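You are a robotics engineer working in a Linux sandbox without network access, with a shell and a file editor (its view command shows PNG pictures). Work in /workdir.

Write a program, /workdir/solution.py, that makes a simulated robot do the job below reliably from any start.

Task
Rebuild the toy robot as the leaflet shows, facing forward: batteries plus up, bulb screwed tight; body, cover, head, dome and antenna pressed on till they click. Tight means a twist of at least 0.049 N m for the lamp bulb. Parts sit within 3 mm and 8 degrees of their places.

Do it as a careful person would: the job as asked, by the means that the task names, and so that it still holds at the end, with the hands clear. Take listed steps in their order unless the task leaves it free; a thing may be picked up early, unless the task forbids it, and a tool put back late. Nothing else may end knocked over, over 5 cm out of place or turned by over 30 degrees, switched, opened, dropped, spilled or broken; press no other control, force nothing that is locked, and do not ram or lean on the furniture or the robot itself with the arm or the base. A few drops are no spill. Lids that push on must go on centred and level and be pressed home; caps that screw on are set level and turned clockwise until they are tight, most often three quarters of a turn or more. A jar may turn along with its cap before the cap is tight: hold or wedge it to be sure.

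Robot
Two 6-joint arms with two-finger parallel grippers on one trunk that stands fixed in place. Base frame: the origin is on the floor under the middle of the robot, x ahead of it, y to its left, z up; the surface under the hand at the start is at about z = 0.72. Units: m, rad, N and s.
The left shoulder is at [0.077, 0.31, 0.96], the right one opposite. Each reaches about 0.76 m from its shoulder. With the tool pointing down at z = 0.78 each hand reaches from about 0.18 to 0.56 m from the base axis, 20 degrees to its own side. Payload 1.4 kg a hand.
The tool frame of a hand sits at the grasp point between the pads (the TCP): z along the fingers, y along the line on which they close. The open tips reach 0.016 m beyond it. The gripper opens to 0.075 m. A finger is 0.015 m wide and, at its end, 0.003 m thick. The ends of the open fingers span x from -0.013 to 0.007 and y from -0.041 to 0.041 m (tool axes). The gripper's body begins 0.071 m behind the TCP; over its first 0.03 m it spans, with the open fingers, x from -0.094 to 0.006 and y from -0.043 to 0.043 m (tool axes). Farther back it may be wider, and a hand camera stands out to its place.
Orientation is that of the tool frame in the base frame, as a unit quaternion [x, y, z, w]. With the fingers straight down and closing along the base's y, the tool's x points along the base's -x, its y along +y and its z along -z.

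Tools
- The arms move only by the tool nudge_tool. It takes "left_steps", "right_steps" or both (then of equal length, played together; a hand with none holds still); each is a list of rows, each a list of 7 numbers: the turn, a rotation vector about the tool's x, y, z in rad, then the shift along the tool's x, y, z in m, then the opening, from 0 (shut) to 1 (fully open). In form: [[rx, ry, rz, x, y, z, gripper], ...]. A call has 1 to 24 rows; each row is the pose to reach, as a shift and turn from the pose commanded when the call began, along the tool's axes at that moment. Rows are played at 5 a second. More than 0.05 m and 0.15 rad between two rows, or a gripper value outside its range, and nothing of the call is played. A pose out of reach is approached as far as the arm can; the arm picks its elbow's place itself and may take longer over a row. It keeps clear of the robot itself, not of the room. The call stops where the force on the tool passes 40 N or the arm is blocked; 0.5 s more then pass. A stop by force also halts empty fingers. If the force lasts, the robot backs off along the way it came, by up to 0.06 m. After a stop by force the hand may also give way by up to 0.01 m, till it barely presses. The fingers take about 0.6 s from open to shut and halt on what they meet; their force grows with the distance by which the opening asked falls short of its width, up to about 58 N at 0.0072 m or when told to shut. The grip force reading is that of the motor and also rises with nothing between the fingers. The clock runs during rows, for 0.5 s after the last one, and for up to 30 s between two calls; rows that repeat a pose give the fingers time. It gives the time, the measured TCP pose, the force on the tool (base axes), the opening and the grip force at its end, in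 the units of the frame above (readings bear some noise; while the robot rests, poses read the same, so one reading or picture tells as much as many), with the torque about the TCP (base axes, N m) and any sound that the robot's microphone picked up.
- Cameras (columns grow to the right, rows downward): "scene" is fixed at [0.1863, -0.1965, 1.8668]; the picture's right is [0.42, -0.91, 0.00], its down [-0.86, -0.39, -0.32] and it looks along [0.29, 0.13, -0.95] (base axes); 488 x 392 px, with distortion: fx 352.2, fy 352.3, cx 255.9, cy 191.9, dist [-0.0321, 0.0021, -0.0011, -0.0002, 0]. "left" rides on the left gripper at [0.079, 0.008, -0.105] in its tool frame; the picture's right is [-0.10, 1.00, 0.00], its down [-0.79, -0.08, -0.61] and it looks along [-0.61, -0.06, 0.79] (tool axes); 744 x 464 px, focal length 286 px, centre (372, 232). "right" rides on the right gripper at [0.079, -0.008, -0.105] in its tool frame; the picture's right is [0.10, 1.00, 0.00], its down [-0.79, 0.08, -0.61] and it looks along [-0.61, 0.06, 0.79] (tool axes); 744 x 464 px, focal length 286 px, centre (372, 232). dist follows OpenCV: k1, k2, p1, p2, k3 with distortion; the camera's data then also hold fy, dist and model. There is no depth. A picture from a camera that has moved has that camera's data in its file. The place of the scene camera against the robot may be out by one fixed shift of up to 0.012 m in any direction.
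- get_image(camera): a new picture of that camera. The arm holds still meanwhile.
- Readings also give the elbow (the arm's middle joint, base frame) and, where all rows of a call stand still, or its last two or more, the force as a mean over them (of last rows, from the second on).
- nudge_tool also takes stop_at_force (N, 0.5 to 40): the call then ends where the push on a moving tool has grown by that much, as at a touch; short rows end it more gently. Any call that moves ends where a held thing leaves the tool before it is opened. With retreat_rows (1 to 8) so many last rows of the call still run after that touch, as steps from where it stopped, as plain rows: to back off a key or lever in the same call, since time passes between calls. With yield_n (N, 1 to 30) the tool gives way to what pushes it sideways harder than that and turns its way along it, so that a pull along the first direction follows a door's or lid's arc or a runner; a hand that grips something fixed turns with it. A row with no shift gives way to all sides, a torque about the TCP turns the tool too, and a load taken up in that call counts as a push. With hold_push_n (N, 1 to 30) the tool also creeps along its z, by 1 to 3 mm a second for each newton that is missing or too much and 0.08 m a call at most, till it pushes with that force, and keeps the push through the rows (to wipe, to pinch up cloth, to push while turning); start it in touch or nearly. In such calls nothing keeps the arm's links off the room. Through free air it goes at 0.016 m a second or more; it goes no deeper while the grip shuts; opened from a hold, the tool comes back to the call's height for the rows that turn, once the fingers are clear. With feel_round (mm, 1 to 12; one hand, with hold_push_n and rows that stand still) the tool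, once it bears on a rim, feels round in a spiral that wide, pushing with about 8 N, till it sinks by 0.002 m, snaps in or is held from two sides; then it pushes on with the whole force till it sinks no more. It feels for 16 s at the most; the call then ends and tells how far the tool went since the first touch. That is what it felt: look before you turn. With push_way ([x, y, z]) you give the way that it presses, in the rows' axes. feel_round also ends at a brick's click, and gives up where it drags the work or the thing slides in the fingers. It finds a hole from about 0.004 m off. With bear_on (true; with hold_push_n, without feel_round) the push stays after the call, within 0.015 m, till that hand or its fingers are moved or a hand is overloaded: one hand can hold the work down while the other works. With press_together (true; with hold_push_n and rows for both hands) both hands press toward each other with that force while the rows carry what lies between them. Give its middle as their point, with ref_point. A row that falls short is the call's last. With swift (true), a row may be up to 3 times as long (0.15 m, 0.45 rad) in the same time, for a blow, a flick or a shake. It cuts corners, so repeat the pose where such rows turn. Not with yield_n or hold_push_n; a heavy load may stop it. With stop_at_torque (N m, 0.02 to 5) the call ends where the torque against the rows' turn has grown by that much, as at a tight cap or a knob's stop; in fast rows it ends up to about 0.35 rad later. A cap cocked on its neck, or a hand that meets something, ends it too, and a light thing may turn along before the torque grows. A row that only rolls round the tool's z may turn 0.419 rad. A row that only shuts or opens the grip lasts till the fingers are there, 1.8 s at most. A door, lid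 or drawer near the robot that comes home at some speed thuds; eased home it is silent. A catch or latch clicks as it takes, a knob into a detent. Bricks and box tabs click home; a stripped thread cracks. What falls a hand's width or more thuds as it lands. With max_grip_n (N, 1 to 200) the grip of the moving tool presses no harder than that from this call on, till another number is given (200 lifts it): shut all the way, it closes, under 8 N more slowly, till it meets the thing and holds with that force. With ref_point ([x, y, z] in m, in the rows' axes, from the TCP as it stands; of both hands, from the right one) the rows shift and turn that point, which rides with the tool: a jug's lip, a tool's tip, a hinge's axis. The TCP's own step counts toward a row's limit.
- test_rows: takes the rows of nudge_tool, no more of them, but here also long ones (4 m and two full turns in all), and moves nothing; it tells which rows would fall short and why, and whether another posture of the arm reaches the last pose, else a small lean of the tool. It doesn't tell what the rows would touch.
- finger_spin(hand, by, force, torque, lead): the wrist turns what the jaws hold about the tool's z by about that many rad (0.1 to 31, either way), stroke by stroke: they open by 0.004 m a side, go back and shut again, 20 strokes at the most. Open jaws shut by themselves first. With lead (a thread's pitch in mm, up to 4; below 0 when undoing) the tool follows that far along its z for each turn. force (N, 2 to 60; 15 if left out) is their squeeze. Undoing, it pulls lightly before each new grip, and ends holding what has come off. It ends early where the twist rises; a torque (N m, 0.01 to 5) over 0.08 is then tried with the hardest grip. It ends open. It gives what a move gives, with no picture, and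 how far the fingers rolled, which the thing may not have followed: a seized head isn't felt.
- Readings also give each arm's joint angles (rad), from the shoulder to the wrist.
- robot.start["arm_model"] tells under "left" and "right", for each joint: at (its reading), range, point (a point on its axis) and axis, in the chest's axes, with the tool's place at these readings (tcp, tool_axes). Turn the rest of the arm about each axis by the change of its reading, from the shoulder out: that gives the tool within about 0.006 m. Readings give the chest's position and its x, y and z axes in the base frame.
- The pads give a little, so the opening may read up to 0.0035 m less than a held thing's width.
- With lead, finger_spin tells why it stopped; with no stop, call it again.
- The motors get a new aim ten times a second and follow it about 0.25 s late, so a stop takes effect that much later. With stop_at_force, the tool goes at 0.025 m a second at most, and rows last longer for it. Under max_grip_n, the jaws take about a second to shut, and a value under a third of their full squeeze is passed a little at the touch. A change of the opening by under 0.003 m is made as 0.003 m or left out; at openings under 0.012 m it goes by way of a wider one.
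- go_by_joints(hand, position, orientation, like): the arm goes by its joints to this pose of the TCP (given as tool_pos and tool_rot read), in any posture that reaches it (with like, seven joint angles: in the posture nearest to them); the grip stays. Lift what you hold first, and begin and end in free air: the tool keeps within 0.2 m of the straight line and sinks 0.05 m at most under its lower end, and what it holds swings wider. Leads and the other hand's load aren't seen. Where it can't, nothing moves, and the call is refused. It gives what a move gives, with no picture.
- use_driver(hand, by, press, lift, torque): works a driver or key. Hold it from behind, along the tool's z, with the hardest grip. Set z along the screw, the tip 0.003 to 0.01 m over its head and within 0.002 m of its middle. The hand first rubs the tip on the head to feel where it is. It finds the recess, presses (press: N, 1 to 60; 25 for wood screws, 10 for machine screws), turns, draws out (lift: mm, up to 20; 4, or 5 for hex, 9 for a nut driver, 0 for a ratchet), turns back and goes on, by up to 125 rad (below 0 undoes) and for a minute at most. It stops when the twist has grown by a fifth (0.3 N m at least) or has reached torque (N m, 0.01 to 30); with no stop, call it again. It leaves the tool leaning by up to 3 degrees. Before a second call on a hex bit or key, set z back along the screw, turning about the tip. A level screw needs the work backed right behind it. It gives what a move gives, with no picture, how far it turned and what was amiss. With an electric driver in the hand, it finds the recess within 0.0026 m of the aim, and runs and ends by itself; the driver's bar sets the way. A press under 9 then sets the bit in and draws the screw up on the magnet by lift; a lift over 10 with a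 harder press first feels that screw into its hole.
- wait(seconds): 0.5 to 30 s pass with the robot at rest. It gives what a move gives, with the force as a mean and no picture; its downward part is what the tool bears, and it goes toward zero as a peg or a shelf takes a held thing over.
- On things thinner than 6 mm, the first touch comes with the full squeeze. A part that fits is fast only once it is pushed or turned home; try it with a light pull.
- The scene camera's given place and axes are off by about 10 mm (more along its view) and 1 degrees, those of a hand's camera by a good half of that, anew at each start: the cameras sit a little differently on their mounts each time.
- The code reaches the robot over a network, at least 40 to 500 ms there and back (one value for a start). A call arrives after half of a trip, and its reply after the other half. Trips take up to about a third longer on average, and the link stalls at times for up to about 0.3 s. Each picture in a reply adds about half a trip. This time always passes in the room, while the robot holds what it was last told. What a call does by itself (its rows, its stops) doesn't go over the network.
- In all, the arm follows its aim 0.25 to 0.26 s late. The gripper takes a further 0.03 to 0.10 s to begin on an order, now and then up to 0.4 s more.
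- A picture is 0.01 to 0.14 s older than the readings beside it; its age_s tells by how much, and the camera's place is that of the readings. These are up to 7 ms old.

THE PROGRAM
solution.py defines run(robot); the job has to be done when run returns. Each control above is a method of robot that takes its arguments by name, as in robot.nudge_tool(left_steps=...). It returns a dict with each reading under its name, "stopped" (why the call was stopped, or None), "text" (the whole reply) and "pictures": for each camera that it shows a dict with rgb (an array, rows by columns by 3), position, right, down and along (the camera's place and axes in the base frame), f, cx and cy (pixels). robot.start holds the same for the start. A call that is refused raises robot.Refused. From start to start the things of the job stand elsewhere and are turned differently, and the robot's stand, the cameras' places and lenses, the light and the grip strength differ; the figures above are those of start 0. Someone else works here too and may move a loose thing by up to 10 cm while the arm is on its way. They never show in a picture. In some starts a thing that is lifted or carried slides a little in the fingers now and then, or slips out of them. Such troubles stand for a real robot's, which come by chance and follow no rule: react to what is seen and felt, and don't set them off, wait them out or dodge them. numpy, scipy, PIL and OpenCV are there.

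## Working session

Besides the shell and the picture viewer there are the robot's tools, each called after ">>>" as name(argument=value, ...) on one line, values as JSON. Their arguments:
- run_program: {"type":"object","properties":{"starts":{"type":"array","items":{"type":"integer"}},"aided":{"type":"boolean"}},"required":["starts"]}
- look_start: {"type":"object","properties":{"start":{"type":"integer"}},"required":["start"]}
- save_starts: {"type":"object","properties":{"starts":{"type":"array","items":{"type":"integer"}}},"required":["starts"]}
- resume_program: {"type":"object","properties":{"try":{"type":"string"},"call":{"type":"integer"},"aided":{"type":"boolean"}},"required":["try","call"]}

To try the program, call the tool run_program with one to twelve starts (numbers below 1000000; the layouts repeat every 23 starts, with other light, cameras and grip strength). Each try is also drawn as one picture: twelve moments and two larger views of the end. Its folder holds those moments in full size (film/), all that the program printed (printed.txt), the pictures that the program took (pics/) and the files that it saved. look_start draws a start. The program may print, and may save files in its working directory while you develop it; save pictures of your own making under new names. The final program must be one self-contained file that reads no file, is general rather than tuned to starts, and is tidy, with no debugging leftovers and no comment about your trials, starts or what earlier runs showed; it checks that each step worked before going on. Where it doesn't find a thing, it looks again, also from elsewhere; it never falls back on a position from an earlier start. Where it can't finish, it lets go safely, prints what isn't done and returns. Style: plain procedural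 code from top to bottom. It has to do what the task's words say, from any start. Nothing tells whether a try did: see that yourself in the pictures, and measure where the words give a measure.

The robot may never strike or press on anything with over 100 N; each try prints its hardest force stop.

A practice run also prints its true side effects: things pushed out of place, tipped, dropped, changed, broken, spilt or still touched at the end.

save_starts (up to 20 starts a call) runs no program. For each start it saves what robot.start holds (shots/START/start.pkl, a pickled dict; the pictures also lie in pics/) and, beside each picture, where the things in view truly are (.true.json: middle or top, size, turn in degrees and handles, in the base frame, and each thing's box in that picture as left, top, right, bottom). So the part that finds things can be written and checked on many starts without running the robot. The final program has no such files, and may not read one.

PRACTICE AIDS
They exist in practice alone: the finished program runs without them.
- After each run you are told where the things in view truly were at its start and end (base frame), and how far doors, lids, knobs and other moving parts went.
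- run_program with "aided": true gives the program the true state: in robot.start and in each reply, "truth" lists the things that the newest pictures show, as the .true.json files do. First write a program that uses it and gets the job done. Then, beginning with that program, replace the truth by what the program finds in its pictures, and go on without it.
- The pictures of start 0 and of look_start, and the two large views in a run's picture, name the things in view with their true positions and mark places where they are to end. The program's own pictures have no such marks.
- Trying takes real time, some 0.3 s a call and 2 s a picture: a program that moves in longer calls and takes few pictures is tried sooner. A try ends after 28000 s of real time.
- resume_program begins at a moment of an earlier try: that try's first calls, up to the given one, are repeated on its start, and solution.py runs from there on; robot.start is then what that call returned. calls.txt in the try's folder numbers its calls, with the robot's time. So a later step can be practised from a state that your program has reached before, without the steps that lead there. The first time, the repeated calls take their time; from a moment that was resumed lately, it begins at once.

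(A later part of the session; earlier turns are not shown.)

View /workdir/tmp/m.png

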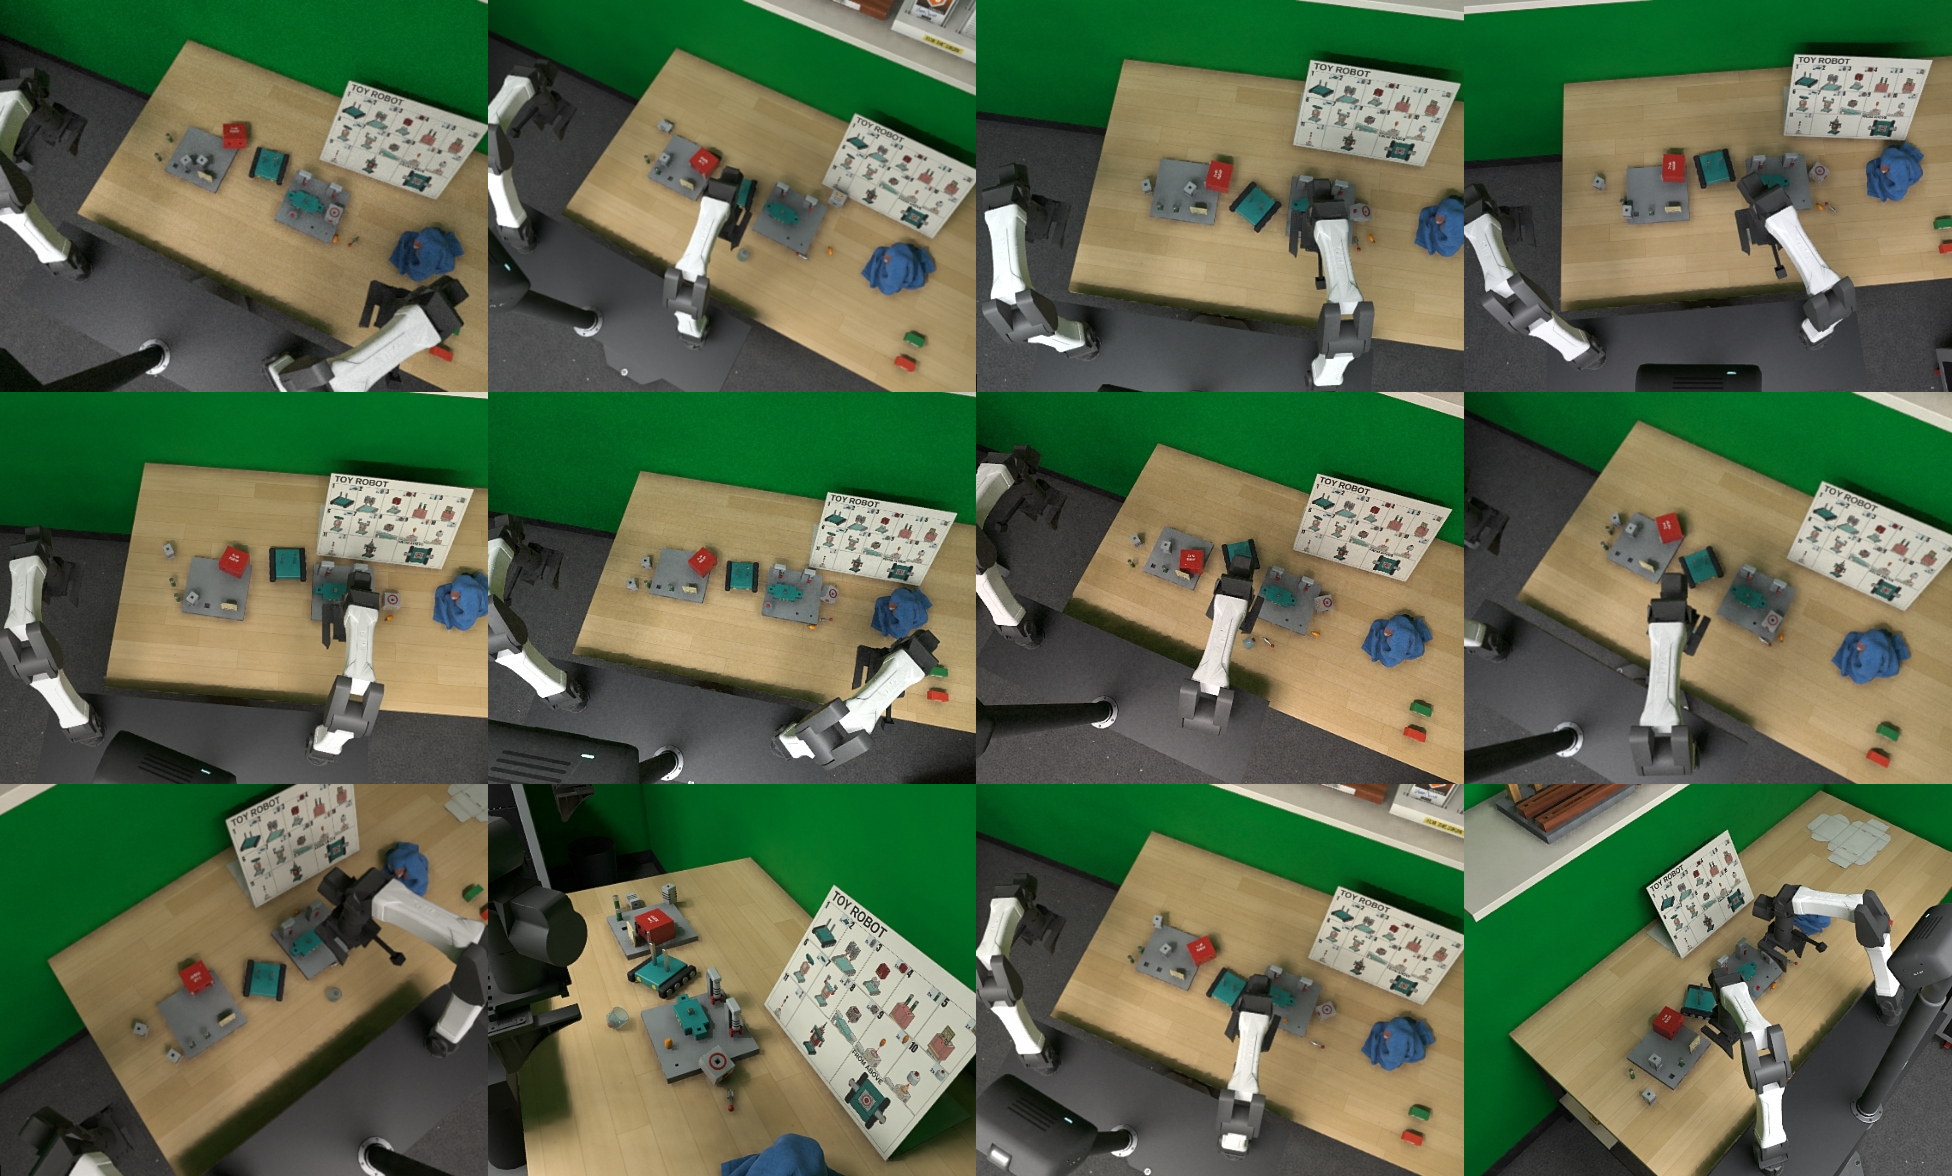

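View /workdir/tmp/a.png

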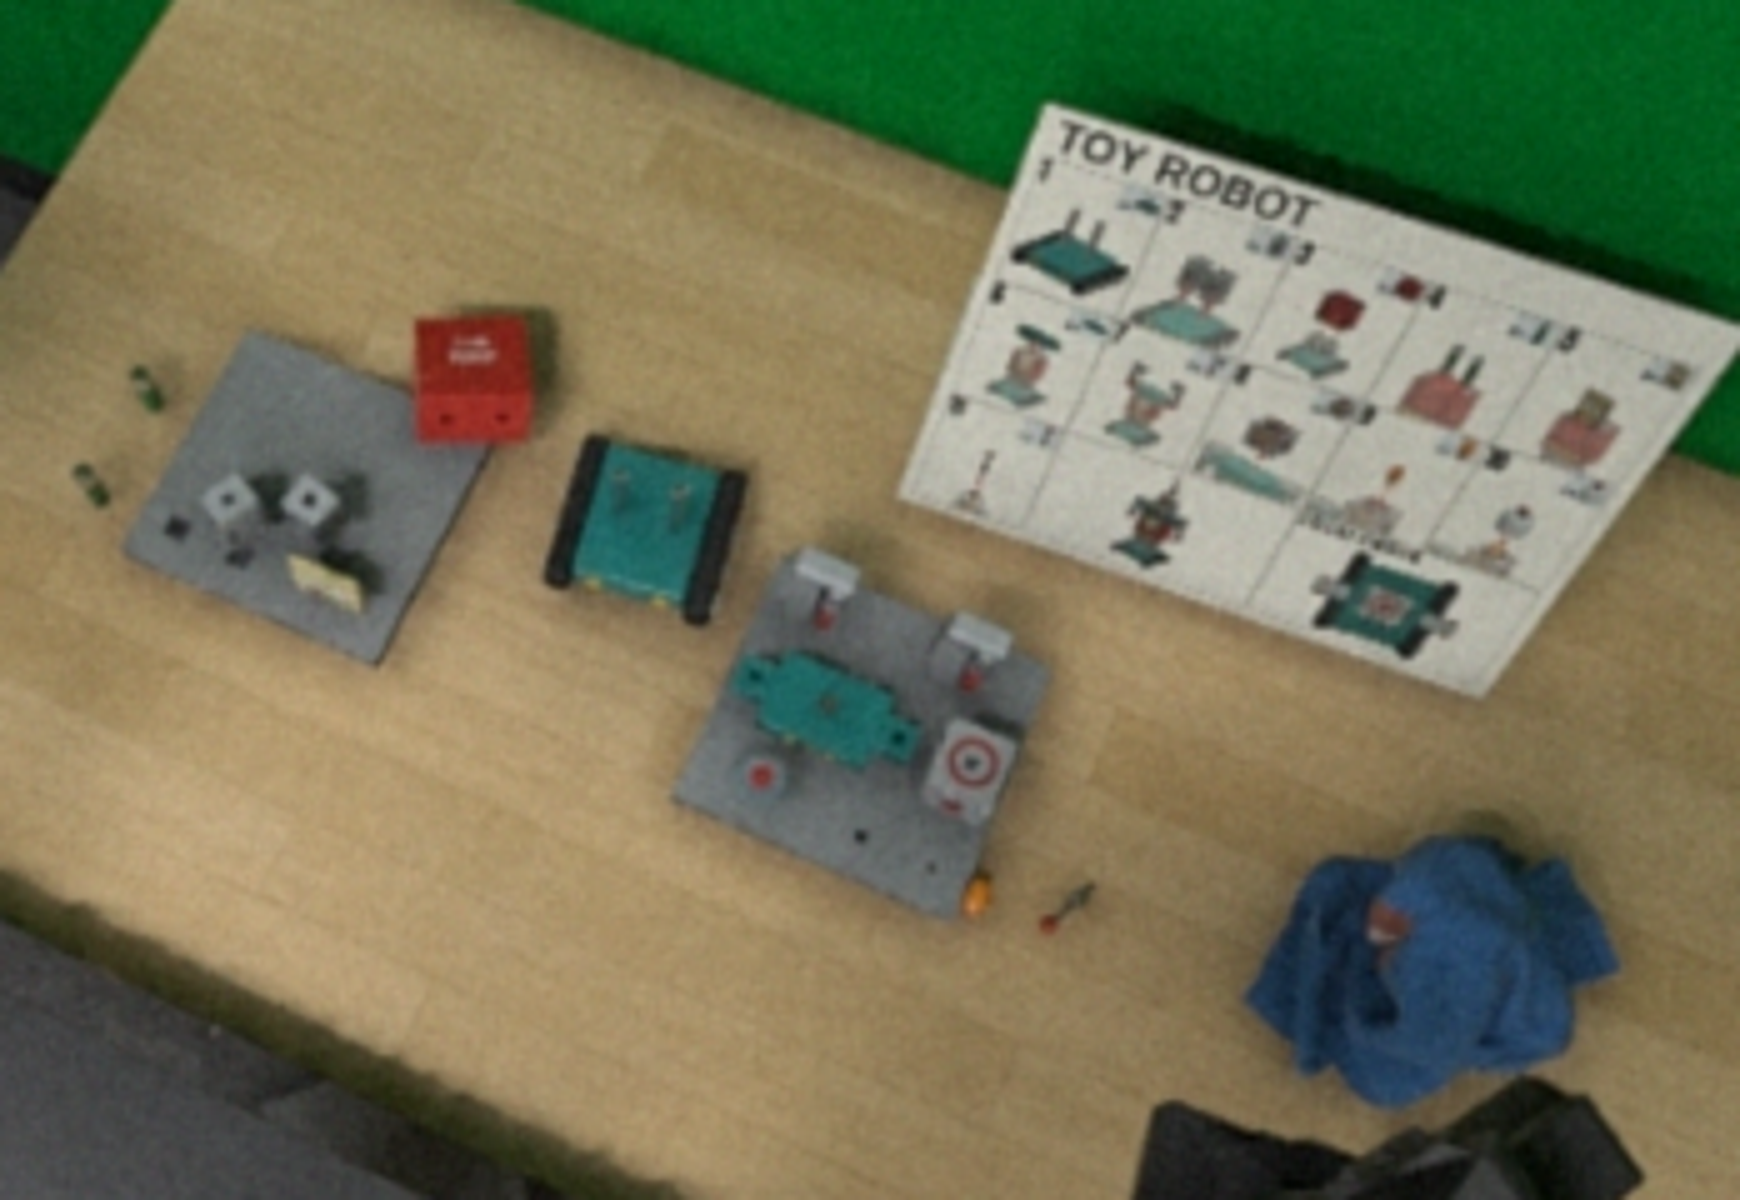

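```bash
cd /workdir; python3 -c "
import json,pickle
from collections import defaultdict
D=defaultdict(list)
for s in range(23):
    seen={}
    for c in ('scene','left','right'):
        d=json.load(open(f'shots/{s}/pics/000_{c}.true.json'))
        for t in d['things']:
            seen[(t['name'],tuple(t['centre']))]=t
    for (n,c),t in seen.items(): D[n].append((s,t))
for n,l in D.items():
    print('==',n,l[0][1]['size'])
    if 'sign' in n: continue
    print('; '.join('%d:(%d,%d,%d) y%d t%d'%(s,*[round(1000*x) for x in t['centre']],t['yaw'],t['tilt']) for s,t in l))
for s in range(23):
    d=pickle.load(open(f'shots/{s}/start.pkl','rb'))
    p=d['pictures']['scene']
    print(s,p['position'],p['rgb'].shape,p['f'],d['left_tool_pos'],d['right_tool_pos'],d['chest position'],d['pictures']['left']['f'],d['pictures']['right']['f'],d['pictures']['left']['rgb'].shape, 'dist' in d['pictures']['left'])
"
```

```text
== track base [0.12, 0.116, 0.094]
0:(627,-37,767) y-81 t0; 1:(556,-174,767) y-77 t0; 2:(535,-78,767) y58 t0; 3:(625,-73,767) y99 t0; 4:(639,-194,767) y95 t0; 5:(591,-85,767) y-83 t0; 6:(596,-171,767) y-56 t0; 7:(577,-63,767) y-40 t0; 8:(487,-72,767) y46 t0; 9:(490,-121,767) y-60 t0; 10:(517,-91,767) y-99 t0; 11:(595,-21,767) y-62 t0; 12:(535,-17,767) y-26 t0; 13:(591,-92,767) y-87 t0; 14:(537,-28,767) y161 t0; 15:(546,-179,767) y141 t0; 16:(588,-73,767) y-4 t0; 17:(645,-76,767) y163 t0; 18:(663,-116,767) y-94 t0; 19:(602,-72,767) y-39 t0; 20:(609,-73,767) y-64 t0; 21:(551,-28,767) y3 t0; 22:(599,-82,767) y159 t0
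== robot leg [0.026, 0.03, 0.05]
0:(532,169,761) y-13 t0; 0:(510,219,761) y64 t0; 1:(662,185,733) y2 t90; 1:(536,103,761) y175 t0; 2:(552,124,761) y-117 t0; 2:(547,262,745) y-66 t0; 3:(598,309,745) y58 t0; 3:(490,214,761) y83 t0; 4:(648,198,745) y-58 t0; 4:(486,96,761) y-121 t0; 5:(477,300,745) y31 t0; 5:(571,273,745) y18 t0; 6:(506,206,745) y140 t0; 6:(520,84,761) y8 t0; 7:(589,273,745) y-48 t0; 7:(577,197,761) y-89 t0; 8:(575,307,745) y40 t0; 8:(456,269,745) y109 t0; 9:(604,186,761) y-65 t0; 9:(506,233,735) y-173 t90; 10:(643,233,761) y-170 t0; 10:(554,159,761) y-107 t0; 11:(474,344,745) y90 t0; 11:(537,253,761) y-84 t0; 12:(419,222,733) y-112 t90; 12:(502,184,761) y-3 t0; 13:(643,166,761) y-88 t0; 13:(495,298,733) y-65 t90; 14:(583,294,761) y0 t0; 14:(497,203,761) y12 t0; 15:(486,196,745) y65 t0; 15:(534,54,761) y57 t0; 16:(705,142,735) y-123 t90; 16:(481,186,761) y-174 t0; 17:(698,159,733) y-170 t90; 17:(545,146,761) y15 t0; 18:(579,243,733) y-171 t90; 18:(562,98,761) y102 t0; 19:(623,174,761) y-162 t0; 19:(576,278,745) y-115 t0; 20:(577,284,745) y-87 t0; 20:(472,290,733) y18 t90; 21:(566,353,745) y-47 t0; 21:(571,207,761) y178 t0; 22:(546,125,761) y-33 t0; 22:(575,276,745) y102 t0
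== battery [0.014, 0.014, 0.049]
0:(491,327,744) y-100 t0; 0:(572,328,744) y-39 t0; 1:(490,110,748) y-90 t0; 1:(513,170,744) y71 t0; 2:(490,210,748) y-90 t0; 2:(490,160,748) y-90 t0; 3:(527,232,744) y-172 t0; 3:(487,142,748) y-91 t0; 4:(543,172,744) y136 t0; 4:(493,149,744) y45 t0; 5:(491,246,744) y167 t0; 5:(492,156,748) y-90 t0; 6:(420,182,744) y-78 t0; 6:(445,58,748) y-90 t0; 7:(491,260,744) y-76 t0; 7:(547,276,744) y-85 t0; 8:(455,212,748) y-93 t0; 8:(452,162,748) y-93 t0; 9:(450,151,748) y-87 t0; 9:(458,224,744) y-60 t0; 10:(484,265,744) y72 t0; 10:(528,248,744) y-49 t0; 11:(571,325,744) y-140 t0; 11:(481,197,748) y-84 t0; 12:(512,315,744) y-54 t0; 12:(542,295,744) y-98 t0; 13:(490,210,748) y-90 t0; 13:(490,160,748) y-90 t0; 14:(445,328,744) y134 t0; 14:(449,199,748) y-83 t0; 15:(490,110,748) y-90 t0; 15:(547,149,744) y-157 t0; 16:(563,250,744) y50 t0; 16:(499,263,744) y111 t0; 17:(520,250,744) y154 t0; 17:(482,149,748) y-95 t0; 18:(556,214,744) y-54 t0; 18:(502,95,748) y-86 t0; 19:(490,210,748) y-90 t0; 19:(490,160,748) y-90 t0; 20:(490,210,748) y-90 t0; 20:(490,160,748) y-90 t0; 21:(488,248,748) y-96 t0; 21:(520,308,744) y-105 t0; 22:(499,203,748) y-94 t0; 22:(521,249,744) y116 t0
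== dial panel [0.05, 0.004, 0.061]
0:(490,138,754) y-90 t0; 1:(490,-12,754) y-90 t0; 2:(490,88,754) y-90 t0; 3:(486,70,754) y-91 t0; 4:(472,-19,754) y-94 t0; 5:(492,84,754) y-90 t0; 6:(445,-14,754) y-90 t0; 7:(490,88,754) y-90 t0; 8:(449,90,754) y-93 t0; 9:(457,29,754) y-87 t0; 10:(490,88,754) y-90 t0; 11:(488,125,754) y-84 t0; 12:(620,115,754) y-3 t0; 13:(490,88,754) y-90 t0; 14:(458,128,754) y-83 t0; 15:(490,-12,754) y-90 t0; 16:(490,88,754) y-90 t0; 17:(475,78,754) y-95 t0; 18:(507,23,754) y-86 t0; 19:(490,88,754) y-90 t0; 20:(490,88,754) y-90 t0; 21:(475,126,754) y-96 t0; 22:(490,81,754) y-94 t0
== robot arm [0.04, 0.026, 0.076]
0:(620,-165,779) y-90 t2; 0:(620,-270,779) y-90 t2; 1:(620,-315,779) y-90 t2; 1:(620,-420,779) y-90 t2; 2:(620,-215,779) y-90 t2; 2:(620,-320,779) y-90 t2; 3:(620,-215,779) y-90 t2; 3:(620,-320,779) y-90 t2; 4:(620,-315,779) y-90 t2; 4:(620,-420,779) y-90 t2; 5:(620,-215,779) y-90 t2; 5:(620,-320,779) y-90 t2; 6:(570,-315,779) y-90 t2; 6:(570,-420,779) y-90 t2; 7:(620,-215,779) y-90 t2; 7:(620,-320,779) y-90 t2; 8:(570,-215,779) y-90 t2; 8:(570,-320,779) y-90 t2; 9:(570,-265,779) y-90 t2; 9:(570,-370,779) y-90 t2; 10:(620,-215,779) y-90 t2; 10:(620,-320,779) y-90 t2; 11:(620,-165,779) y-90 t2; 11:(620,-270,779) y-90 t2; 12:(620,-165,779) y-90 t2; 12:(620,-270,779) y-90 t2; 13:(620,-215,779) y-90 t2; 13:(620,-320,779) y-90 t2; 14:(570,-165,779) y-90 t2; 14:(570,-270,779) y-90 t2; 15:(620,-315,779) y-90 t2; 15:(620,-420,779) y-90 t2; 16:(620,-215,779) y-90 t2; 16:(620,-320,779) y-90 t2; 17:(614,-219,779) y-92 t2; 17:(611,-324,779) y-92 t2; 18:(620,-265,779) y-90 t2; 18:(620,-370,779) y-90 t2; 19:(620,-215,779) y-90 t2; 19:(620,-320,779) y-90 t2; 20:(620,-215,779) y-90 t2; 20:(620,-320,779) y-90 t2; 21:(620,-165,779) y-90 t2; 21:(620,-270,779) y-90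 t2; 22:(620,-215,779) y-90 t2; 22:(620,-320,779) y-90 t2
== robot body [0.078, 0.053, 0.075]
0:(671,119,758) y119 t103; 1:(586,-25,762) y-103 t90; 2:(605,45,762) y175 t90; 3:(625,62,762) y173 t90; 4:(624,-22,762) y70 t90; 5:(607,66,762) y149 t90; 6:(504,-22,762) y110 t90; 7:(640,93,762) y-135 t90; 8:(601,93,762) y-95 t90; 9:(517,33,762) y-75 t90; 10:(601,49,762) y139 t90; 11:(608,125,762) y100 t90; 12:(625,292,758) y-5 t70; 13:(574,63,762) y122 t90; 14:(553,108,762) y93 t90; 15:(603,-24,762) y-33 t90; 16:(569,85,762) y-129 t90; 17:(625,73,762) y9 t90; 18:(645,26,762) y-132 t90; 19:(584,82,762) y-20 t90; 20:(667,84,759) y-68 t76; 21:(539,126,762) y-114 t90; 22:(643,73,762) y66 t90
== shoulder cover [0.126, 0.053, 0.03]
0:(552,-200,751) y-90 t0; 1:(552,-350,751) y-90 t0; 2:(552,-250,751) y-90 t0; 3:(552,-250,751) y-90 t0; 4:(552,-350,751) y-90 t0; 5:(553,-250,751) y-90 t0; 6:(502,-350,751) y-90 t0; 7:(552,-250,751) y-90 t0; 8:(502,-250,751) y-90 t0; 9:(502,-300,751) y-90 t0; 10:(552,-250,751) y-90 t0; 11:(552,-200,751) y-90 t0; 12:(552,-200,751) y-90 t0; 13:(552,-250,751) y-90 t0; 14:(502,-200,751) y-90 t0; 15:(553,-350,751) y-90 t0; 16:(552,-250,751) y-90 t0; 17:(546,-251,751) y-92 t0; 18:(552,-300,751) y-90 t0; 19:(552,-250,751) y-90 t0; 20:(552,-250,751) y-90 t0; 21:(552,-200,751) y-90 t0; 22:(552,-250,751) y-90 t0
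== robot head [0.056, 0.044, 0.043]
0:(550,-300,757) y0 t0; 1:(691,-497,742) y-92 t90; 2:(557,-398,752) y96 t33; 3:(578,-417,741) y-132 t0; 4:(537,-532,741) y-92 t0; 5:(576,-409,749) y-15 t25; 6:(536,-504,751) y-146 t18; 7:(513,-351,757) y171 t0; 8:(496,-425,741) y122 t0; 9:(502,-448,752) y109 t23; 10:(570,-419,741) y135 t0; 11:(535,-329,757) y87 t0; 12:(557,-376,741) y112 t0; 13:(524,-369,757) y-103 t0; 14:(515,-361,741) y162 t0; 15:(571,-525,741) y-134 t0; 16:(573,-410,749) y103 t21; 17:(540,-351,757) y-2 t0; 18:(574,-479,741) y-36 t0; 19:(566,-413,741) y-151 t0; 20:(520,-414,741) y-85 t0; 21:(647,-361,749) y36 t25; 22:(516,-376,757) y15 t0
== lamp bulb [0.015, 0.015, 0.029]
0:(486,-340,727) y-1 t90; 1:(514,-550,727) y37 t90; 2:(487,-440,727) y-143 t90; 3:(466,-406,727) y38 t90; 4:(484,-528,727) y120 t90; 5:(450,-362,727) y-179 t90; 6:(430,-512,727) y86 t90; 7:(485,-402,727) y-156 t90; 8:(613,-291,727) y131 t90; 9:(437,-355,742) y-90 t0; 10:(487,-305,742) y-90 t0; 11:(450,-246,727) y-69 t90; 12:(452,-244,727) y159 t90; 13:(471,-404,727) y-63 t90; 14:(416,-338,727) y-149 t90; 15:(449,-368,727) y170 t90; 16:(490,-397,727) y72 t90; 17:(482,-446,727) y-28 t90; 18:(473,-449,727) y42 t90; 19:(478,-394,727) y3 t90; 21:(483,-347,727) y32 t90
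== lamp dome [0.04, 0.04, 0.039]
0:(487,-180,755) y-90 t0; 1:(368,-298,739) y109 t137; 2:(481,-200,755) y-80 t0; 3:(380,-178,739) y-8 t137; 4:(487,-330,755) y-90 t0; 5:(484,-198,755) y3 t0; 6:(317,-315,740) y56 t90; 7:(370,-155,740) y-113 t90; 8:(328,-213,739) y-51 t137; 9:(356,-238,739) y-164 t137; 10:(388,-210,739) y42 t180; 11:(469,-175,755) y161 t0; 12:(479,-146,755) y-88 t0; 13:(393,-241,739) y146 t180; 14:(414,-189,755) y-103 t0; 15:(379,-297,739) y30 t137; 16:(367,-224,739) y91 t135; 17:(459,-196,755) y161 t0; 18:(479,-298,755) y-129 t0; 19:(473,-240,755) y-30 t0; 20:(470,-74,740) y-130 t90; 21:(370,-192,739) y115 t137; 22:(412,-94,739) y-129 t90
== antenna [0.012, 0.012, 0.048]
0:(502,-397,726) y-25 t90; 1:(454,-474,726) y-180 t90; 2:(466,-399,726) y19 t90; 3:(460,-443,726) y-139 t90; 4:(447,-405,726) y77 t90; 5:(487,-410,726) y102 t90; 6:(343,-373,726) y68 t90; 7:(451,-360,726) y169 t90; 8:(401,-287,726) y81 t90; 9:(503,-514,726) y71 t90; 10:(456,-433,726) y87 t90; 11:(466,-374,726) y19 t90; 12:(479,-424,726) y35 t90; 13:(406,-279,726) y-68 t90; 14:(420,-414,726) y-114 t90; 15:(467,-564,726) y20 t90; 16:(492,-474,726) y-122 t90; 17:(454,-407,726) y-5 t90; 18:(459,-499,726) y174 t90; 19:(445,-349,726) y158 t90; 20:(447,-332,726) y81 t90; 21:(668,-275,726) y94 t90; 22:(543,-469,726) y-71 t90
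== red price sign [0.054, 0.026, 0.034]
== green size sign [0.054, 0.026, 0.034]
== foam block [0.2, 0.19, 0.085]
1:(555,-380,762) y-90 t0; 2:(555,-280,762) y-90 t0; 3:(555,-280,762) y-90 t0; 4:(555,-380,762) y-90 t0; 6:(505,-380,762) y-90 t0; 6:(510,39,728) y-90 t0; 7:(555,-280,762) y-90 t0; 8:(505,-280,762) y-90 t0; 9:(519,85,728) y-87 t0; 10:(555,-280,762) y-90 t0; 10:(555,140,728) y-90 t0; 11:(555,-230,762) y-90 t0; 11:(547,184,728) y-84 t0; 12:(572,183,728) y-3 t0; 13:(555,-280,762) y-90 t0; 13:(555,140,728) y-90 t0; 14:(505,-230,762) y-90 t0; 14:(516,187,728) y-83 t0; 15:(555,-380,762) y-90 t0; 16:(555,-280,762) y-90 t0; 16:(555,140,728) y-90 t0; 18:(555,-330,762) y-90 t0; 20:(555,140,728) y-90 t0; 21:(555,-230,762) y-90 t0; 21:(545,171,728) y-96 t0; 22:(555,-280,762) y-90 t0
0 [ 0.1863 -0.1965  1.8668] (392, 488, 3) 352.2 [0.344, 0.4989, 0.9479] [0.2477, -0.4768, 1.009] [0.0, -0.0, 0.9599] 286.3 286.3 (464, 744, 3) False
1 [ 0.0535 -0.4775  2.2417] (392, 488, 3) 460.4 [0.3907, 0.4171, 0.9411] [0.3081, -0.2459, 1.0057] [0.0, 0.0003, 0.96] 286.3 286.3 (464, 744, 3) False
2 [ 0.1178 -0.0825  2.1794] (392, 488, 3) 490.7 [0.2901, 0.4222, 1.0086] [0.3654, -0.2353, 0.9474] [0.0001, -0.0, 0.96] 286.3 286.3 (464, 744, 3) False
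3 [ 0.0741 -0.0211  2.2359] (392, 488, 3) 479.4 [0.3613, 0.4746, 0.9527] [0.2868, -0.169, 1.0219] [-0.0002, 0.0, 0.96] 286.3 286.3 (464, 744, 3) False
4 [ 0.0406 -0.1312  2.1813] (392, 488, 3) 478.8 [0.3898, 0.4251, 0.946] [0.3303, -0.344, 0.9476] [0.0001, -0.0, 0.96] 286.3 286.3 (464, 744, 3) False
5 [ 0.0948 -0.1781  1.9066] (392, 488, 3) 346.8 [0.3641, 0.476, 0.9478] [0.23, -0.4974, 0.9808] [0.0, 0.0001, 0.9601] 286.3 286.3 (464, 744, 3) False
6 [ 0.1452 -0.3416  1.9038] (392, 488, 3) 350.0 [0.3911, 0.4163, 0.9425] [0.3028, -0.2521, 0.9737] [0.0001, -0.0001, 0.96] 286.3 286.3 (464, 744, 3) False
7 [ 0.2525 -0.3123  1.902 ] (392, 488, 3) 372.6 [0.2874, 0.4295, 0.9971] [0.2961, -0.1519, 0.9707] [-0.0, 0.0001, 0.96] 286.3 286.3 (464, 744, 3) False
8 [0.2305 0.1409 1.8374] (392, 488, 3) 378.5 [0.2932, 0.4165, 1.0062] [0.363, -0.2492, 0.9473] [0.0, -0.0, 0.9599] 286.3 286.3 (464, 744, 3) False
9 [ 0.3167 -0.9961  1.4468] (392, 488, 3) 485.3 [0.38, 0.4347, 0.9506] [0.207, -0.5169, 1.0106] [-0.0, -0.0, 0.96] 286.3 286.3 (464, 744, 3) False
10 [ 0.1095 -0.2807  2.2432] (392, 488, 3) 460.1 [0.3615, 0.4692, 0.9501] [0.3228, -0.2249, 0.9786] [-0.0, 0.0001, 0.9599] 286.3 286.3 (464, 744, 3) False
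11 [-0.1093  0.715   2.2413] (392, 488, 3) 524.8 [0.3108, 0.1149, 0.9475] [0.3812, -0.2164, 0.9471] [0.0001, 0.0, 0.96] 286.3 286.3 (464, 744, 3) False
12 [ 0.2948 -0.2765  1.8164] (392, 488, 3) 364.6 [0.3592, 0.1659, 0.9485] [0.2518, -0.4773, 0.9711] [0.0, 0.0, 0.9603] 286.3 286.3 (464, 744, 3) False
13 [-0.1734 -1.1443  1.6158] (392, 488, 3) 524.8 [0.3648, 0.4712, 0.9492] [0.3523, -0.2948, 0.9459] [0.0001, 0.0001, 0.96] 286.3 286.3 (464, 744, 3) False
14 [ 0.1995 -0.0171  1.869 ] (392, 488, 3) 359.6 [0.2788, 0.4423, 1.0091] [0.3662, -0.2496, 0.9475] [-0.0001, -0.0001, 0.96] 286.3 286.3 (464, 744, 3) False
15 [ 0.2237 -0.4074  1.8921] (392, 488, 3) 388.4 [0.3061, 0.3807, 0.9674] [0.3008, -0.2552, 1.0078] [0.0002, 0.0001, 0.9599] 286.3 286.3 (464, 744, 3) False
16 [ 0.3001 -0.1192  1.906 ] (392, 488, 3) 336.7 [0.3622, 0.4726, 0.9503] [0.3433, -0.2631, 0.9692] [0.0001, 0.0001, 0.96] 286.3 286.3 (464, 744, 3) False
17 [ 0.1306 -0.198   1.8836] (392, 488, 3) 342.8 [0.3599, 0.4781, 0.9485] [0.2362, -0.4969, 1.0033] [0.0002, 0.0003, 0.96] 286.3 286.3 (464, 744, 3) False
18 [ 0.1332 -0.4148  2.2395] (392, 488, 3) 449.4 [0.3707, 0.4514, 0.9503] [0.343, -0.3063, 0.9467] [0.0002, -0.0, 0.96] 286.3 286.3 (464, 744, 3) False
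19 [0.2704 0.0877 1.8548] (392, 488, 3) 445.4 [0.3642, 0.4702, 0.9494] [0.2785, -0.5711, 0.9508] [0.0, -0.0001, 0.9598] 286.3 286.3 (464, 744, 3) False
20 [ 0.2203 -0.1404  1.9432] (392, 488, 3) 345.5 [0.36, 0.4757, 0.9496] [0.2285, -0.4908, 1.0184] [0.0002, -0.0, 0.9598] 286.3 286.3 (464, 744, 3) False
21 [ 0.2848 -0.3864  1.8367] (392, 488, 3) 400.5 [0.3477, 0.4891, 0.9473] [0.381, -0.211, 0.9476] [0.0001, -0.0, 0.96] 286.3 286.3 (464, 744, 3) False
22 [0.2815 0.1589 1.8853] (392, 488, 3) 369.0 [0.3589, 0.4716, 0.9498] [0.3062, -0.2479, 0.9469] [-0.0002, 0.0002, 0.9601] 286.3 286.3 (464, 744, 3) False
```

>>> look_start(start=9)

```text
t: 0.0
left_tool_pos: [0.38, 0.4347, 0.9506]
left_tool_rot: [-0.006, 1.0, 0.007, 0.006]
left_ft_force: [0.0, -1.1, 0.3]
left_wrist_torque: [0.0, 0.01, 0.02]
left_gripper_width: 0.075
left_finger_force: 0.1
left_joint angles: [-0.353, 0.44, 0.0, 1.4, 1.286, 1.58, -0.34]
left_elbow: [0.184, 0.346, 1.199]
right_tool_pos: [0.207, -0.5169, 1.0106]
right_tool_rot: [0.006, 1.0, -0.003, 0.0]
right_ft_force: [0.5, 0.1, 0.1]
right_wrist_torque: [-0.01, -0.03, -0.01]
right_gripper_width: 0.075
right_finger_force: 0.0
right_joint angles: [-0.848, 0.068, 0.0, 1.634, 1.436, 1.574, -0.836]
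right_elbow: [0.0851, -0.3279, 1.2229]
chest position: [-0.0, -0.0, 0.96]
chest axes: [[1.0, 0.0, 0.0], [0.0, 1.0, 0.0], [0.0, 0.0, 1.0]]
pictures: runs/003_start9/pics/000_scene.png, runs/003_start9/pics/000_right.png, runs/003_start9/pics/000_left.png
```

View /workdir/runs/003_start9/pics/000_scene.png

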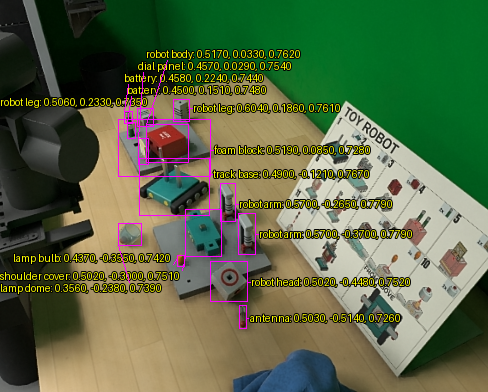

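```bash
cd /workdir; python3 -c "
from PIL import Image
im=Image.open('shots/9/pics/000_scene.png').crop((90,60,488,370)).resize((398*4,310*4),Image.LANCZOS).save('tmp/a.png')
"
```

```text
(no output)
```

View /workdir/tmp/a.png

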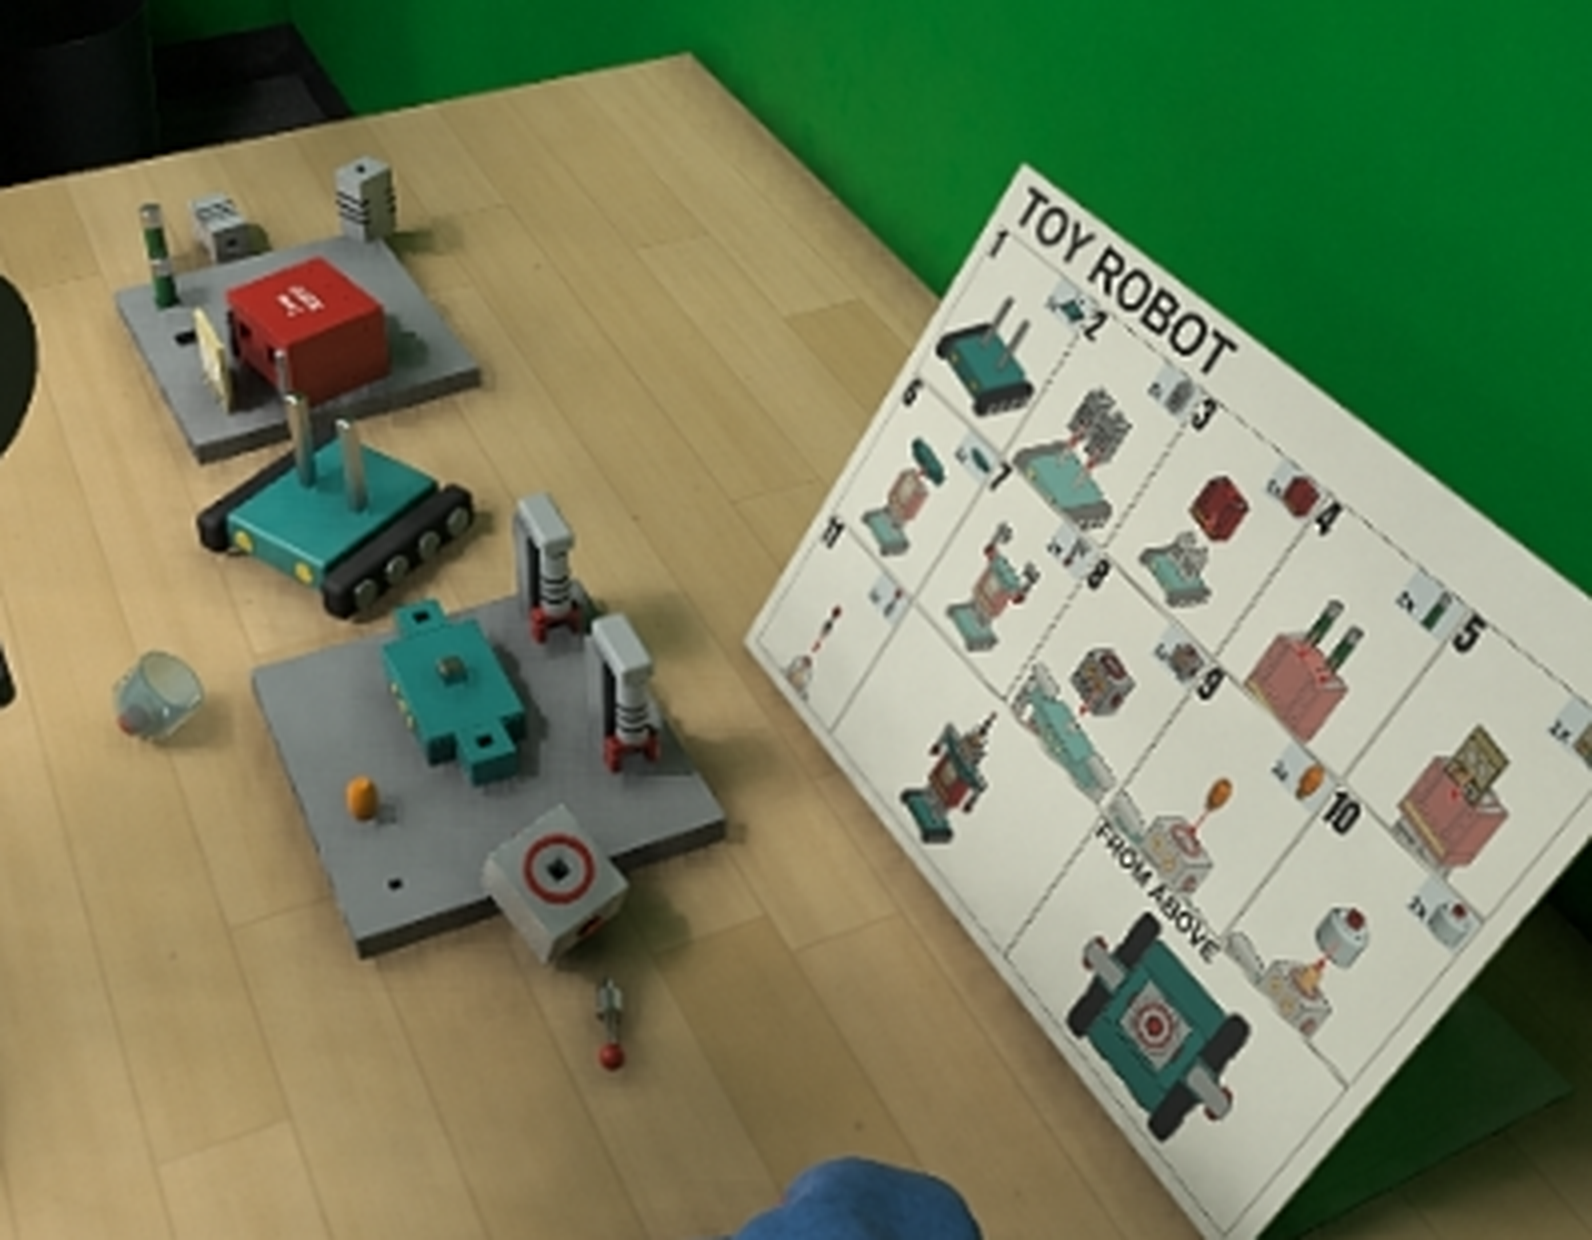

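```bash
cd /workdir; cat > solution.py <<'E'
import os, sys, time
import numpy as np
from scipy.spatial.transform import Rotation as Rot

def run(robot):
    print(os.getcwd(), os.listdir('.'), os.path.exists('/workdir/tmp/all.txt'), os.cpu_count(), sys.version)
    print([a for a in dir(robot) if not a.startswith('_')])
    print(robot.start.keys())
    print(robot.start['truth'])
    t=time.time()
    def show(r):
        print('real %.1f'%(time.time()-t)); print(r['text']); print(list(r.keys()), list(r.get('pictures',{}).keys()))
    r=robot.nudge_tool(right_steps=[[0,0,0,-0.03,0,0,1],[0,0,0,-0.06,0,0,1]]); show(r)
    print(r.get('truth'))
    r=robot.test_rows(right_steps=[[0,0,0,-0.3,0,0,1],[0,0,0,-0.6,0,0,1]]); show(r)
    r=robot.wait(seconds=0.5); show(r)
    r=robot.get_image(camera='right'); show(r)
    r=robot.go_by_joints(hand='right',position=[0.55,-0.35,0.93],orientation=[0,1,0,0]); show(r)
    r=robot.get_image(camera='right'); show(r)
    r=robot.nudge_tool(right_steps=[[0,0,0,0,0,0,1]]); show(r)
    r=robot.go_by_joints(hand='left',position=[0.5,0.2,0.85],orientation=[0,1,0,0]); show(r)
    r=robot.get_image(camera='left'); show(r)
    r=robot.nudge_tool(left_steps=[[0,0,0,0,0,0,0]]); show(r)
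E
```

```text
(no output)
```

>>> run_program(starts=[9], aided=true)

```text
start 9: the program crashed; ended at 2 s after 5 calls; force stops 0; side effects: none; picture: runs/004_start9/film.png
truly, at the start (base frame, m): track base middle [0.49, -0.121, 0.767], turned -60.0 degrees; robot leg middle [0.604, 0.186, 0.761], turned -65.0 degrees; robot leg middle [0.506, 0.233, 0.735], turned -173.0 degrees; battery middle [0.45, 0.151, 0.748], turned -87.0 degrees; battery middle [0.458, 0.224, 0.744], turned -60.0 degrees; dial panel middle [0.457, 0.029, 0.754], turned -87.0 degrees; robot arm middle [0.57, -0.265, 0.779], turned -90.0 degrees; robot arm middle [0.57, -0.37, 0.779], turned -90.0 degrees; robot body middle [0.517, 0.033, 0.762], turned -75.0 degrees; shoulder cover middle [0.502, -0.3, 0.751], turned -90.0 degrees; robot head middle [0.502, -0.448, 0.752], turned 109.0 degrees; lamp bulb middle [0.437, -0.355, 0.742], turned -90.0 degrees; lamp dome middle [0.356, -0.238, 0.739], turned -164.0 degrees; antenna middle [0.503, -0.514, 0.726], turned 71.0 degrees; red price sign middle [0.24, -0.85, 0.737], turned -90.0 degrees; foam block middle [0.519, 0.085, 0.728], turned -87.0 degrees
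truly, at the end (base frame, m): track base middle [0.49, -0.121, 0.767], turned -60.0 degrees; robot leg middle [0.604, 0.186, 0.761], turned -65.0 degrees; robot leg middle [0.506, 0.233, 0.735], turned -173.0 degrees; battery middle [0.45, 0.151, 0.748], turned -87.0 degrees; battery middle [0.458, 0.224, 0.744], turned -60.0 degrees; dial panel middle [0.457, 0.029, 0.754], turned -87.0 degrees; robot arm middle [0.57, -0.265, 0.779], turned -90.0 degrees; robot arm middle [0.57, -0.37, 0.779], turned -90.0 degrees; robot body middle [0.517, 0.033, 0.762], turned -75.0 degrees; shoulder cover middle [0.502, -0.3, 0.751], turned -90.0 degrees; robot head middle [0.502, -0.448, 0.752], turned 109.0 degrees; lamp bulb middle [0.437, -0.355, 0.742], turned -90.0 degrees; lamp dome middle [0.356, -0.238, 0.739], turned -164.0 degrees; antenna middle [0.503, -0.514, 0.726], turned 71.0 degrees; blue t-shirt middle [0.513, -0.721, 0.752], its own corners (two of the hem, then the upper outer ends) [[0.434, -0.725, 0.721], [0.506, -0.717, 0.721], [0.562, -0.819, 0.721], [0.458, -0.644, 0.721]], the middle of its top edge [0.597, -0.743, 0.725], 21% lying open; foam block middle [0.505, -0.33, 0.762], turned -90.0 degrees
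, 'own_corners': [[0.434, -0.725, 0.721], [0.506, -0.717, 0.721], [0.562, -0.819, 0.721], [0.458, -0.644, 0.721]], 'lies_open': 0.21, 'neck': [0.597, -0.743, 0.725]}, {'name': 'foam block', 'centre': [0.505, -0.33, 0.762], 'size': [0.2, 0.19, 0.085], 'yaw': -90.0, 'tilt': 0, 'foot_top_z': [0.72, 0.805]}]
real 1.4
right hand would fall short: row 1, 2 (row 1: joint 4 at its end (1 is at the shoulder); short by 0.241 m and 0.0 rad; no clear posture reaches the last pose from here)
['stopped', 'text', 'right hand would fall short', 'truth', 'pictures'] []
real 2.4
t: 2.2
left_tool_pos: [0.38, 0.4349, 0.9506]
left_tool_rot: [-0.006, 1.0, 0.007, 0.006]
left_ft_force: [-0.1, -0.3, -0.5]
left_mean force: [-0.07, 0.38, -0.07]
left_wrist_torque: [0.02, 0.03, 0.02]
left_gripper_width: 0.075
left_finger_force: 0.0
left_joint angles: [-0.353, 0.44, 0.0, 1.4, 1.286, 1.58, -0.34]
left_elbow: [0.184, 0.346, 1.199]
right_tool_pos: [0.2637, -0.5208, 1.0107]
right_tool_rot: [0.003, 1.0, -0.004, 0.003]
right_ft_force: [-4.3, 2.7, -2.7]
right_mean force: [-4.47, 3.12, -3.33]
right_wrist_torque: [-0.03, -0.02, 0.08]
right_gripper_width: 0.075
right_finger_force: 0.2
right_joint angles: [-0.728, 0.229, 0.0, 1.447, 1.457, 1.573, -0.723]
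right_elbow: [0.1199, -0.353, 1.2169]
chest position: [-0.0, -0.0, 0.96]
chest axes: [[1.0, 0.0, 0.0], [0.0, 1.0, 0.0], [0.0, 0.0, 1.0]]
['stopped', 'text', 't', 'left_tool_pos', 'left_tool_rot', 'left_ft_force', 'left_mean force', 'left_wrist_torque', 'left_gripper_width', 'left_finger_force', 'left_joint angles', 'left_elbow', 'right_tool_pos', 'right_tool_rot', 'right_ft_force', 'right_mean force', 'right_wrist_torque', 'right_gripper_width', 'right_finger_force', 'right_joint angles', 'right_elbow', 'chest position', 'chest axes', 'truth', 'pictures'] []
real 3.5
taken
['stopped', 'text', 'taken', 'truth', 'pictures'] ['right']
Traceback (most recent call last):
  File "solution.py", line 18, in run
    r=robot.go_by_joints(hand='right',position=[0.55,-0.35,0.93],orientation=[0,1,0,0]); show(r)
Refused: it found no way there; nothing moved
```

```bash
cd /workdir; ls -R runs/004_start9; cut -c1-600 runs/004_start9/printed.txt | head -40; cat runs/004_start9/calls.txt
```

```text
runs/004_start9:
calls.txt
film
film.png
pics
printed.txt
solution.py

runs/004_start9/film:
00_0s.png
01_0s.png
02_0s.png
03_0s.png
04_0s.png
05_0s.png
06_2s.png
07_2s.png
08_2s.png
09_2s.png
10_2s.png
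11_2s.png

runs/004_start9/pics:
000_left.json
000_left.png
000_right.json
000_right.png
000_scene.json
000_scene.png
004_right.json
004_right.png
/workdir/runs/004_start9 ['.link', 'solution.py', 'printed.txt', 'pics'] True 2 3.13.15 (main, Aug  5 2026, 12:25:43) [GCC 15.3.0]
['Refused', 'start']
dict_keys(['stopped', 'text', 't', 'left_tool_pos', 'left_tool_rot', 'left_ft_force', 'left_wrist_torque', 'left_gripper_width', 'left_finger_force', 'left_joint angles', 'left_elbow', 'right_tool_pos', 'right_tool_rot', 'right_ft_force', 'right_wrist_torque', 'right_gripper_width', 'right_finger_force', 'right_joint angles', 'right_elbow', 'chest position', 'chest axes', 'truth', 'pictures', 'arm_model'])
[{'name': 'track base', 'centre': [0.49, -0.121, 0.767], 'size': [0.12, 0.116, 0.094], 'yaw': -60.0, 'tilt': 0, 'foot_top_z': [0.72, 0.814]}, {'name': 'robot leg', 'centre': [0.604, 0.186, 0.761], 'size': [0.026, 0.03, 0.05], 'yaw': -65.0, 'tilt': 0, 'foot_top_z': [0.736, 0.786]}, {'name': 'robot leg', 'centre': [0.506, 0.233, 0.735], 'size': [0.026, 0.03, 0.05], 'yaw': -173.0, 'tilt': 90, 'foot_top_z': [0.72, 0.75]}, {'name': 'battery', 'centre': [0.45, 0.151, 0.748], 'size': [0.014, 0.014, 0.049], 'yaw': -87.0, 'tilt': 0, 'foot_top_z': [0.724, 0.773]}, {'name': 'battery', 'centre': [0.458, 0
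real 1.0
t: 1.0
left_tool_pos: [0.38, 0.4349, 0.9506]
left_tool_rot: [-0.006, 1.0, 0.007, 0.006]
left_ft_force: [0.0, 0.5, -0.1]
left_wrist_torque: [0.01, -0.01, -0.02]
left_gripper_width: 0.075
left_finger_force: 0.0
left_joint angles: [-0.353, 0.44, 0.0, 1.4, 1.286, 1.58, -0.34]
left_elbow: [0.184, 0.346, 1.199]
right_tool_pos: [0.2648, -0.5225, 1.0096]
right_tool_rot: [-0.003, 1.0, -0.006, 0.005]
right_ft_force: [-4.1, 2.9, -2.7]
right_wrist_torque: [-0.03, -0.02, 0.09]
right_gripper_width: 0.075
right_finger_force: 0.0
right_joint angles: [-0.728, 0.229, 0.0, 1.449, 1.449, 1.573, -0.735]
right_elbow: [0.1199, -0.353, 1.2169]
right joints allow a turn about the tool's z of: [2.967, -1.222]
chest position: [-0.0, -0.0, 0.96]
chest axes: [[1.0, 0.0, 0.0], [0.0, 1.0, 0.0], [0.0, 0.0, 1.0]]
['stopped', 'text', 't', 'left_tool_pos', 'left_tool_rot', 'left_ft_force', 'left_wrist_torque', 'left_gripper_width', 'left_finger_force', 'left_joint angles', 'left_elbow', 'right_tool_pos', 'right_tool_rot', 'right_ft_force', 'right_wrist_torque', 'right_gripper_width', 'right_finger_force', 'right_joint angles', 'right_elbow', "right joints allow a turn about the tool's z of", 'chest position', 'chest axes', 'truth', 'pictures'] []
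[{'name': 'track base', 'centre': [0.49, -0.121, 0.767], 'size': [0.12, 0.116, 0.094], 'yaw': -60.0, 'tilt': 0, 'foot_top_z': [0.72, 0.814]}, {'name': 'robot leg', 'centre': [0.604, 0.186, 0.761], 'size': [0.026, 0.03, 0.05], 'yaw': -65.0, 'tilt': 0, 'foot_top_z': [0.736, 0.786]}, {'name': 'robot leg', 'centre': [0.506, 0.233, 0.735], 'size': [0.026, 0.03, 0.05], 'yaw': -173.0, 'tilt': 90, 'foot_top_z': [0.72, 0.75]}, {'name': 'battery', 'centre': [0.45, 0.151, 0.748], 'size': [0.014, 0.014, 0.049], 'yaw': -87.0, 'tilt': 0, 'foot_top_z': [0.724, 0.773]}, {'name': 'battery', 'centre': [0.458, 0
real 1.4
right hand would fall short: row 1, 2 (row 1: joint 4 at its end (1 is at the shoulder); short by 0.241 m and 0.0 rad; no clear posture reaches the last pose from here)
['stopped', 'text', 'right hand would fall short', 'truth', 'pictures'] []
real 2.4
t: 2.2
left_tool_pos: [0.38, 0.4349, 0.9506]
left_tool_rot: [-0.006, 1.0, 0.007, 0.006]
left_ft_force: [-0.1, -0.3, -0.5]
left_mean force: [-0.07, 0.38, -0.07]
left_wrist_torque: [0.02, 0.03, 0.02]
left_gripper_width: 0.075
left_finger_force: 0.0
left_joint angles: [-0.353, 0.44, 0.0, 1.4, 1.286, 1.58, -0.34]
1 1.0 s nudge_tool
2 1.1 s test_rows
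3 2.2 s wait
4 2.3 s get_image
```

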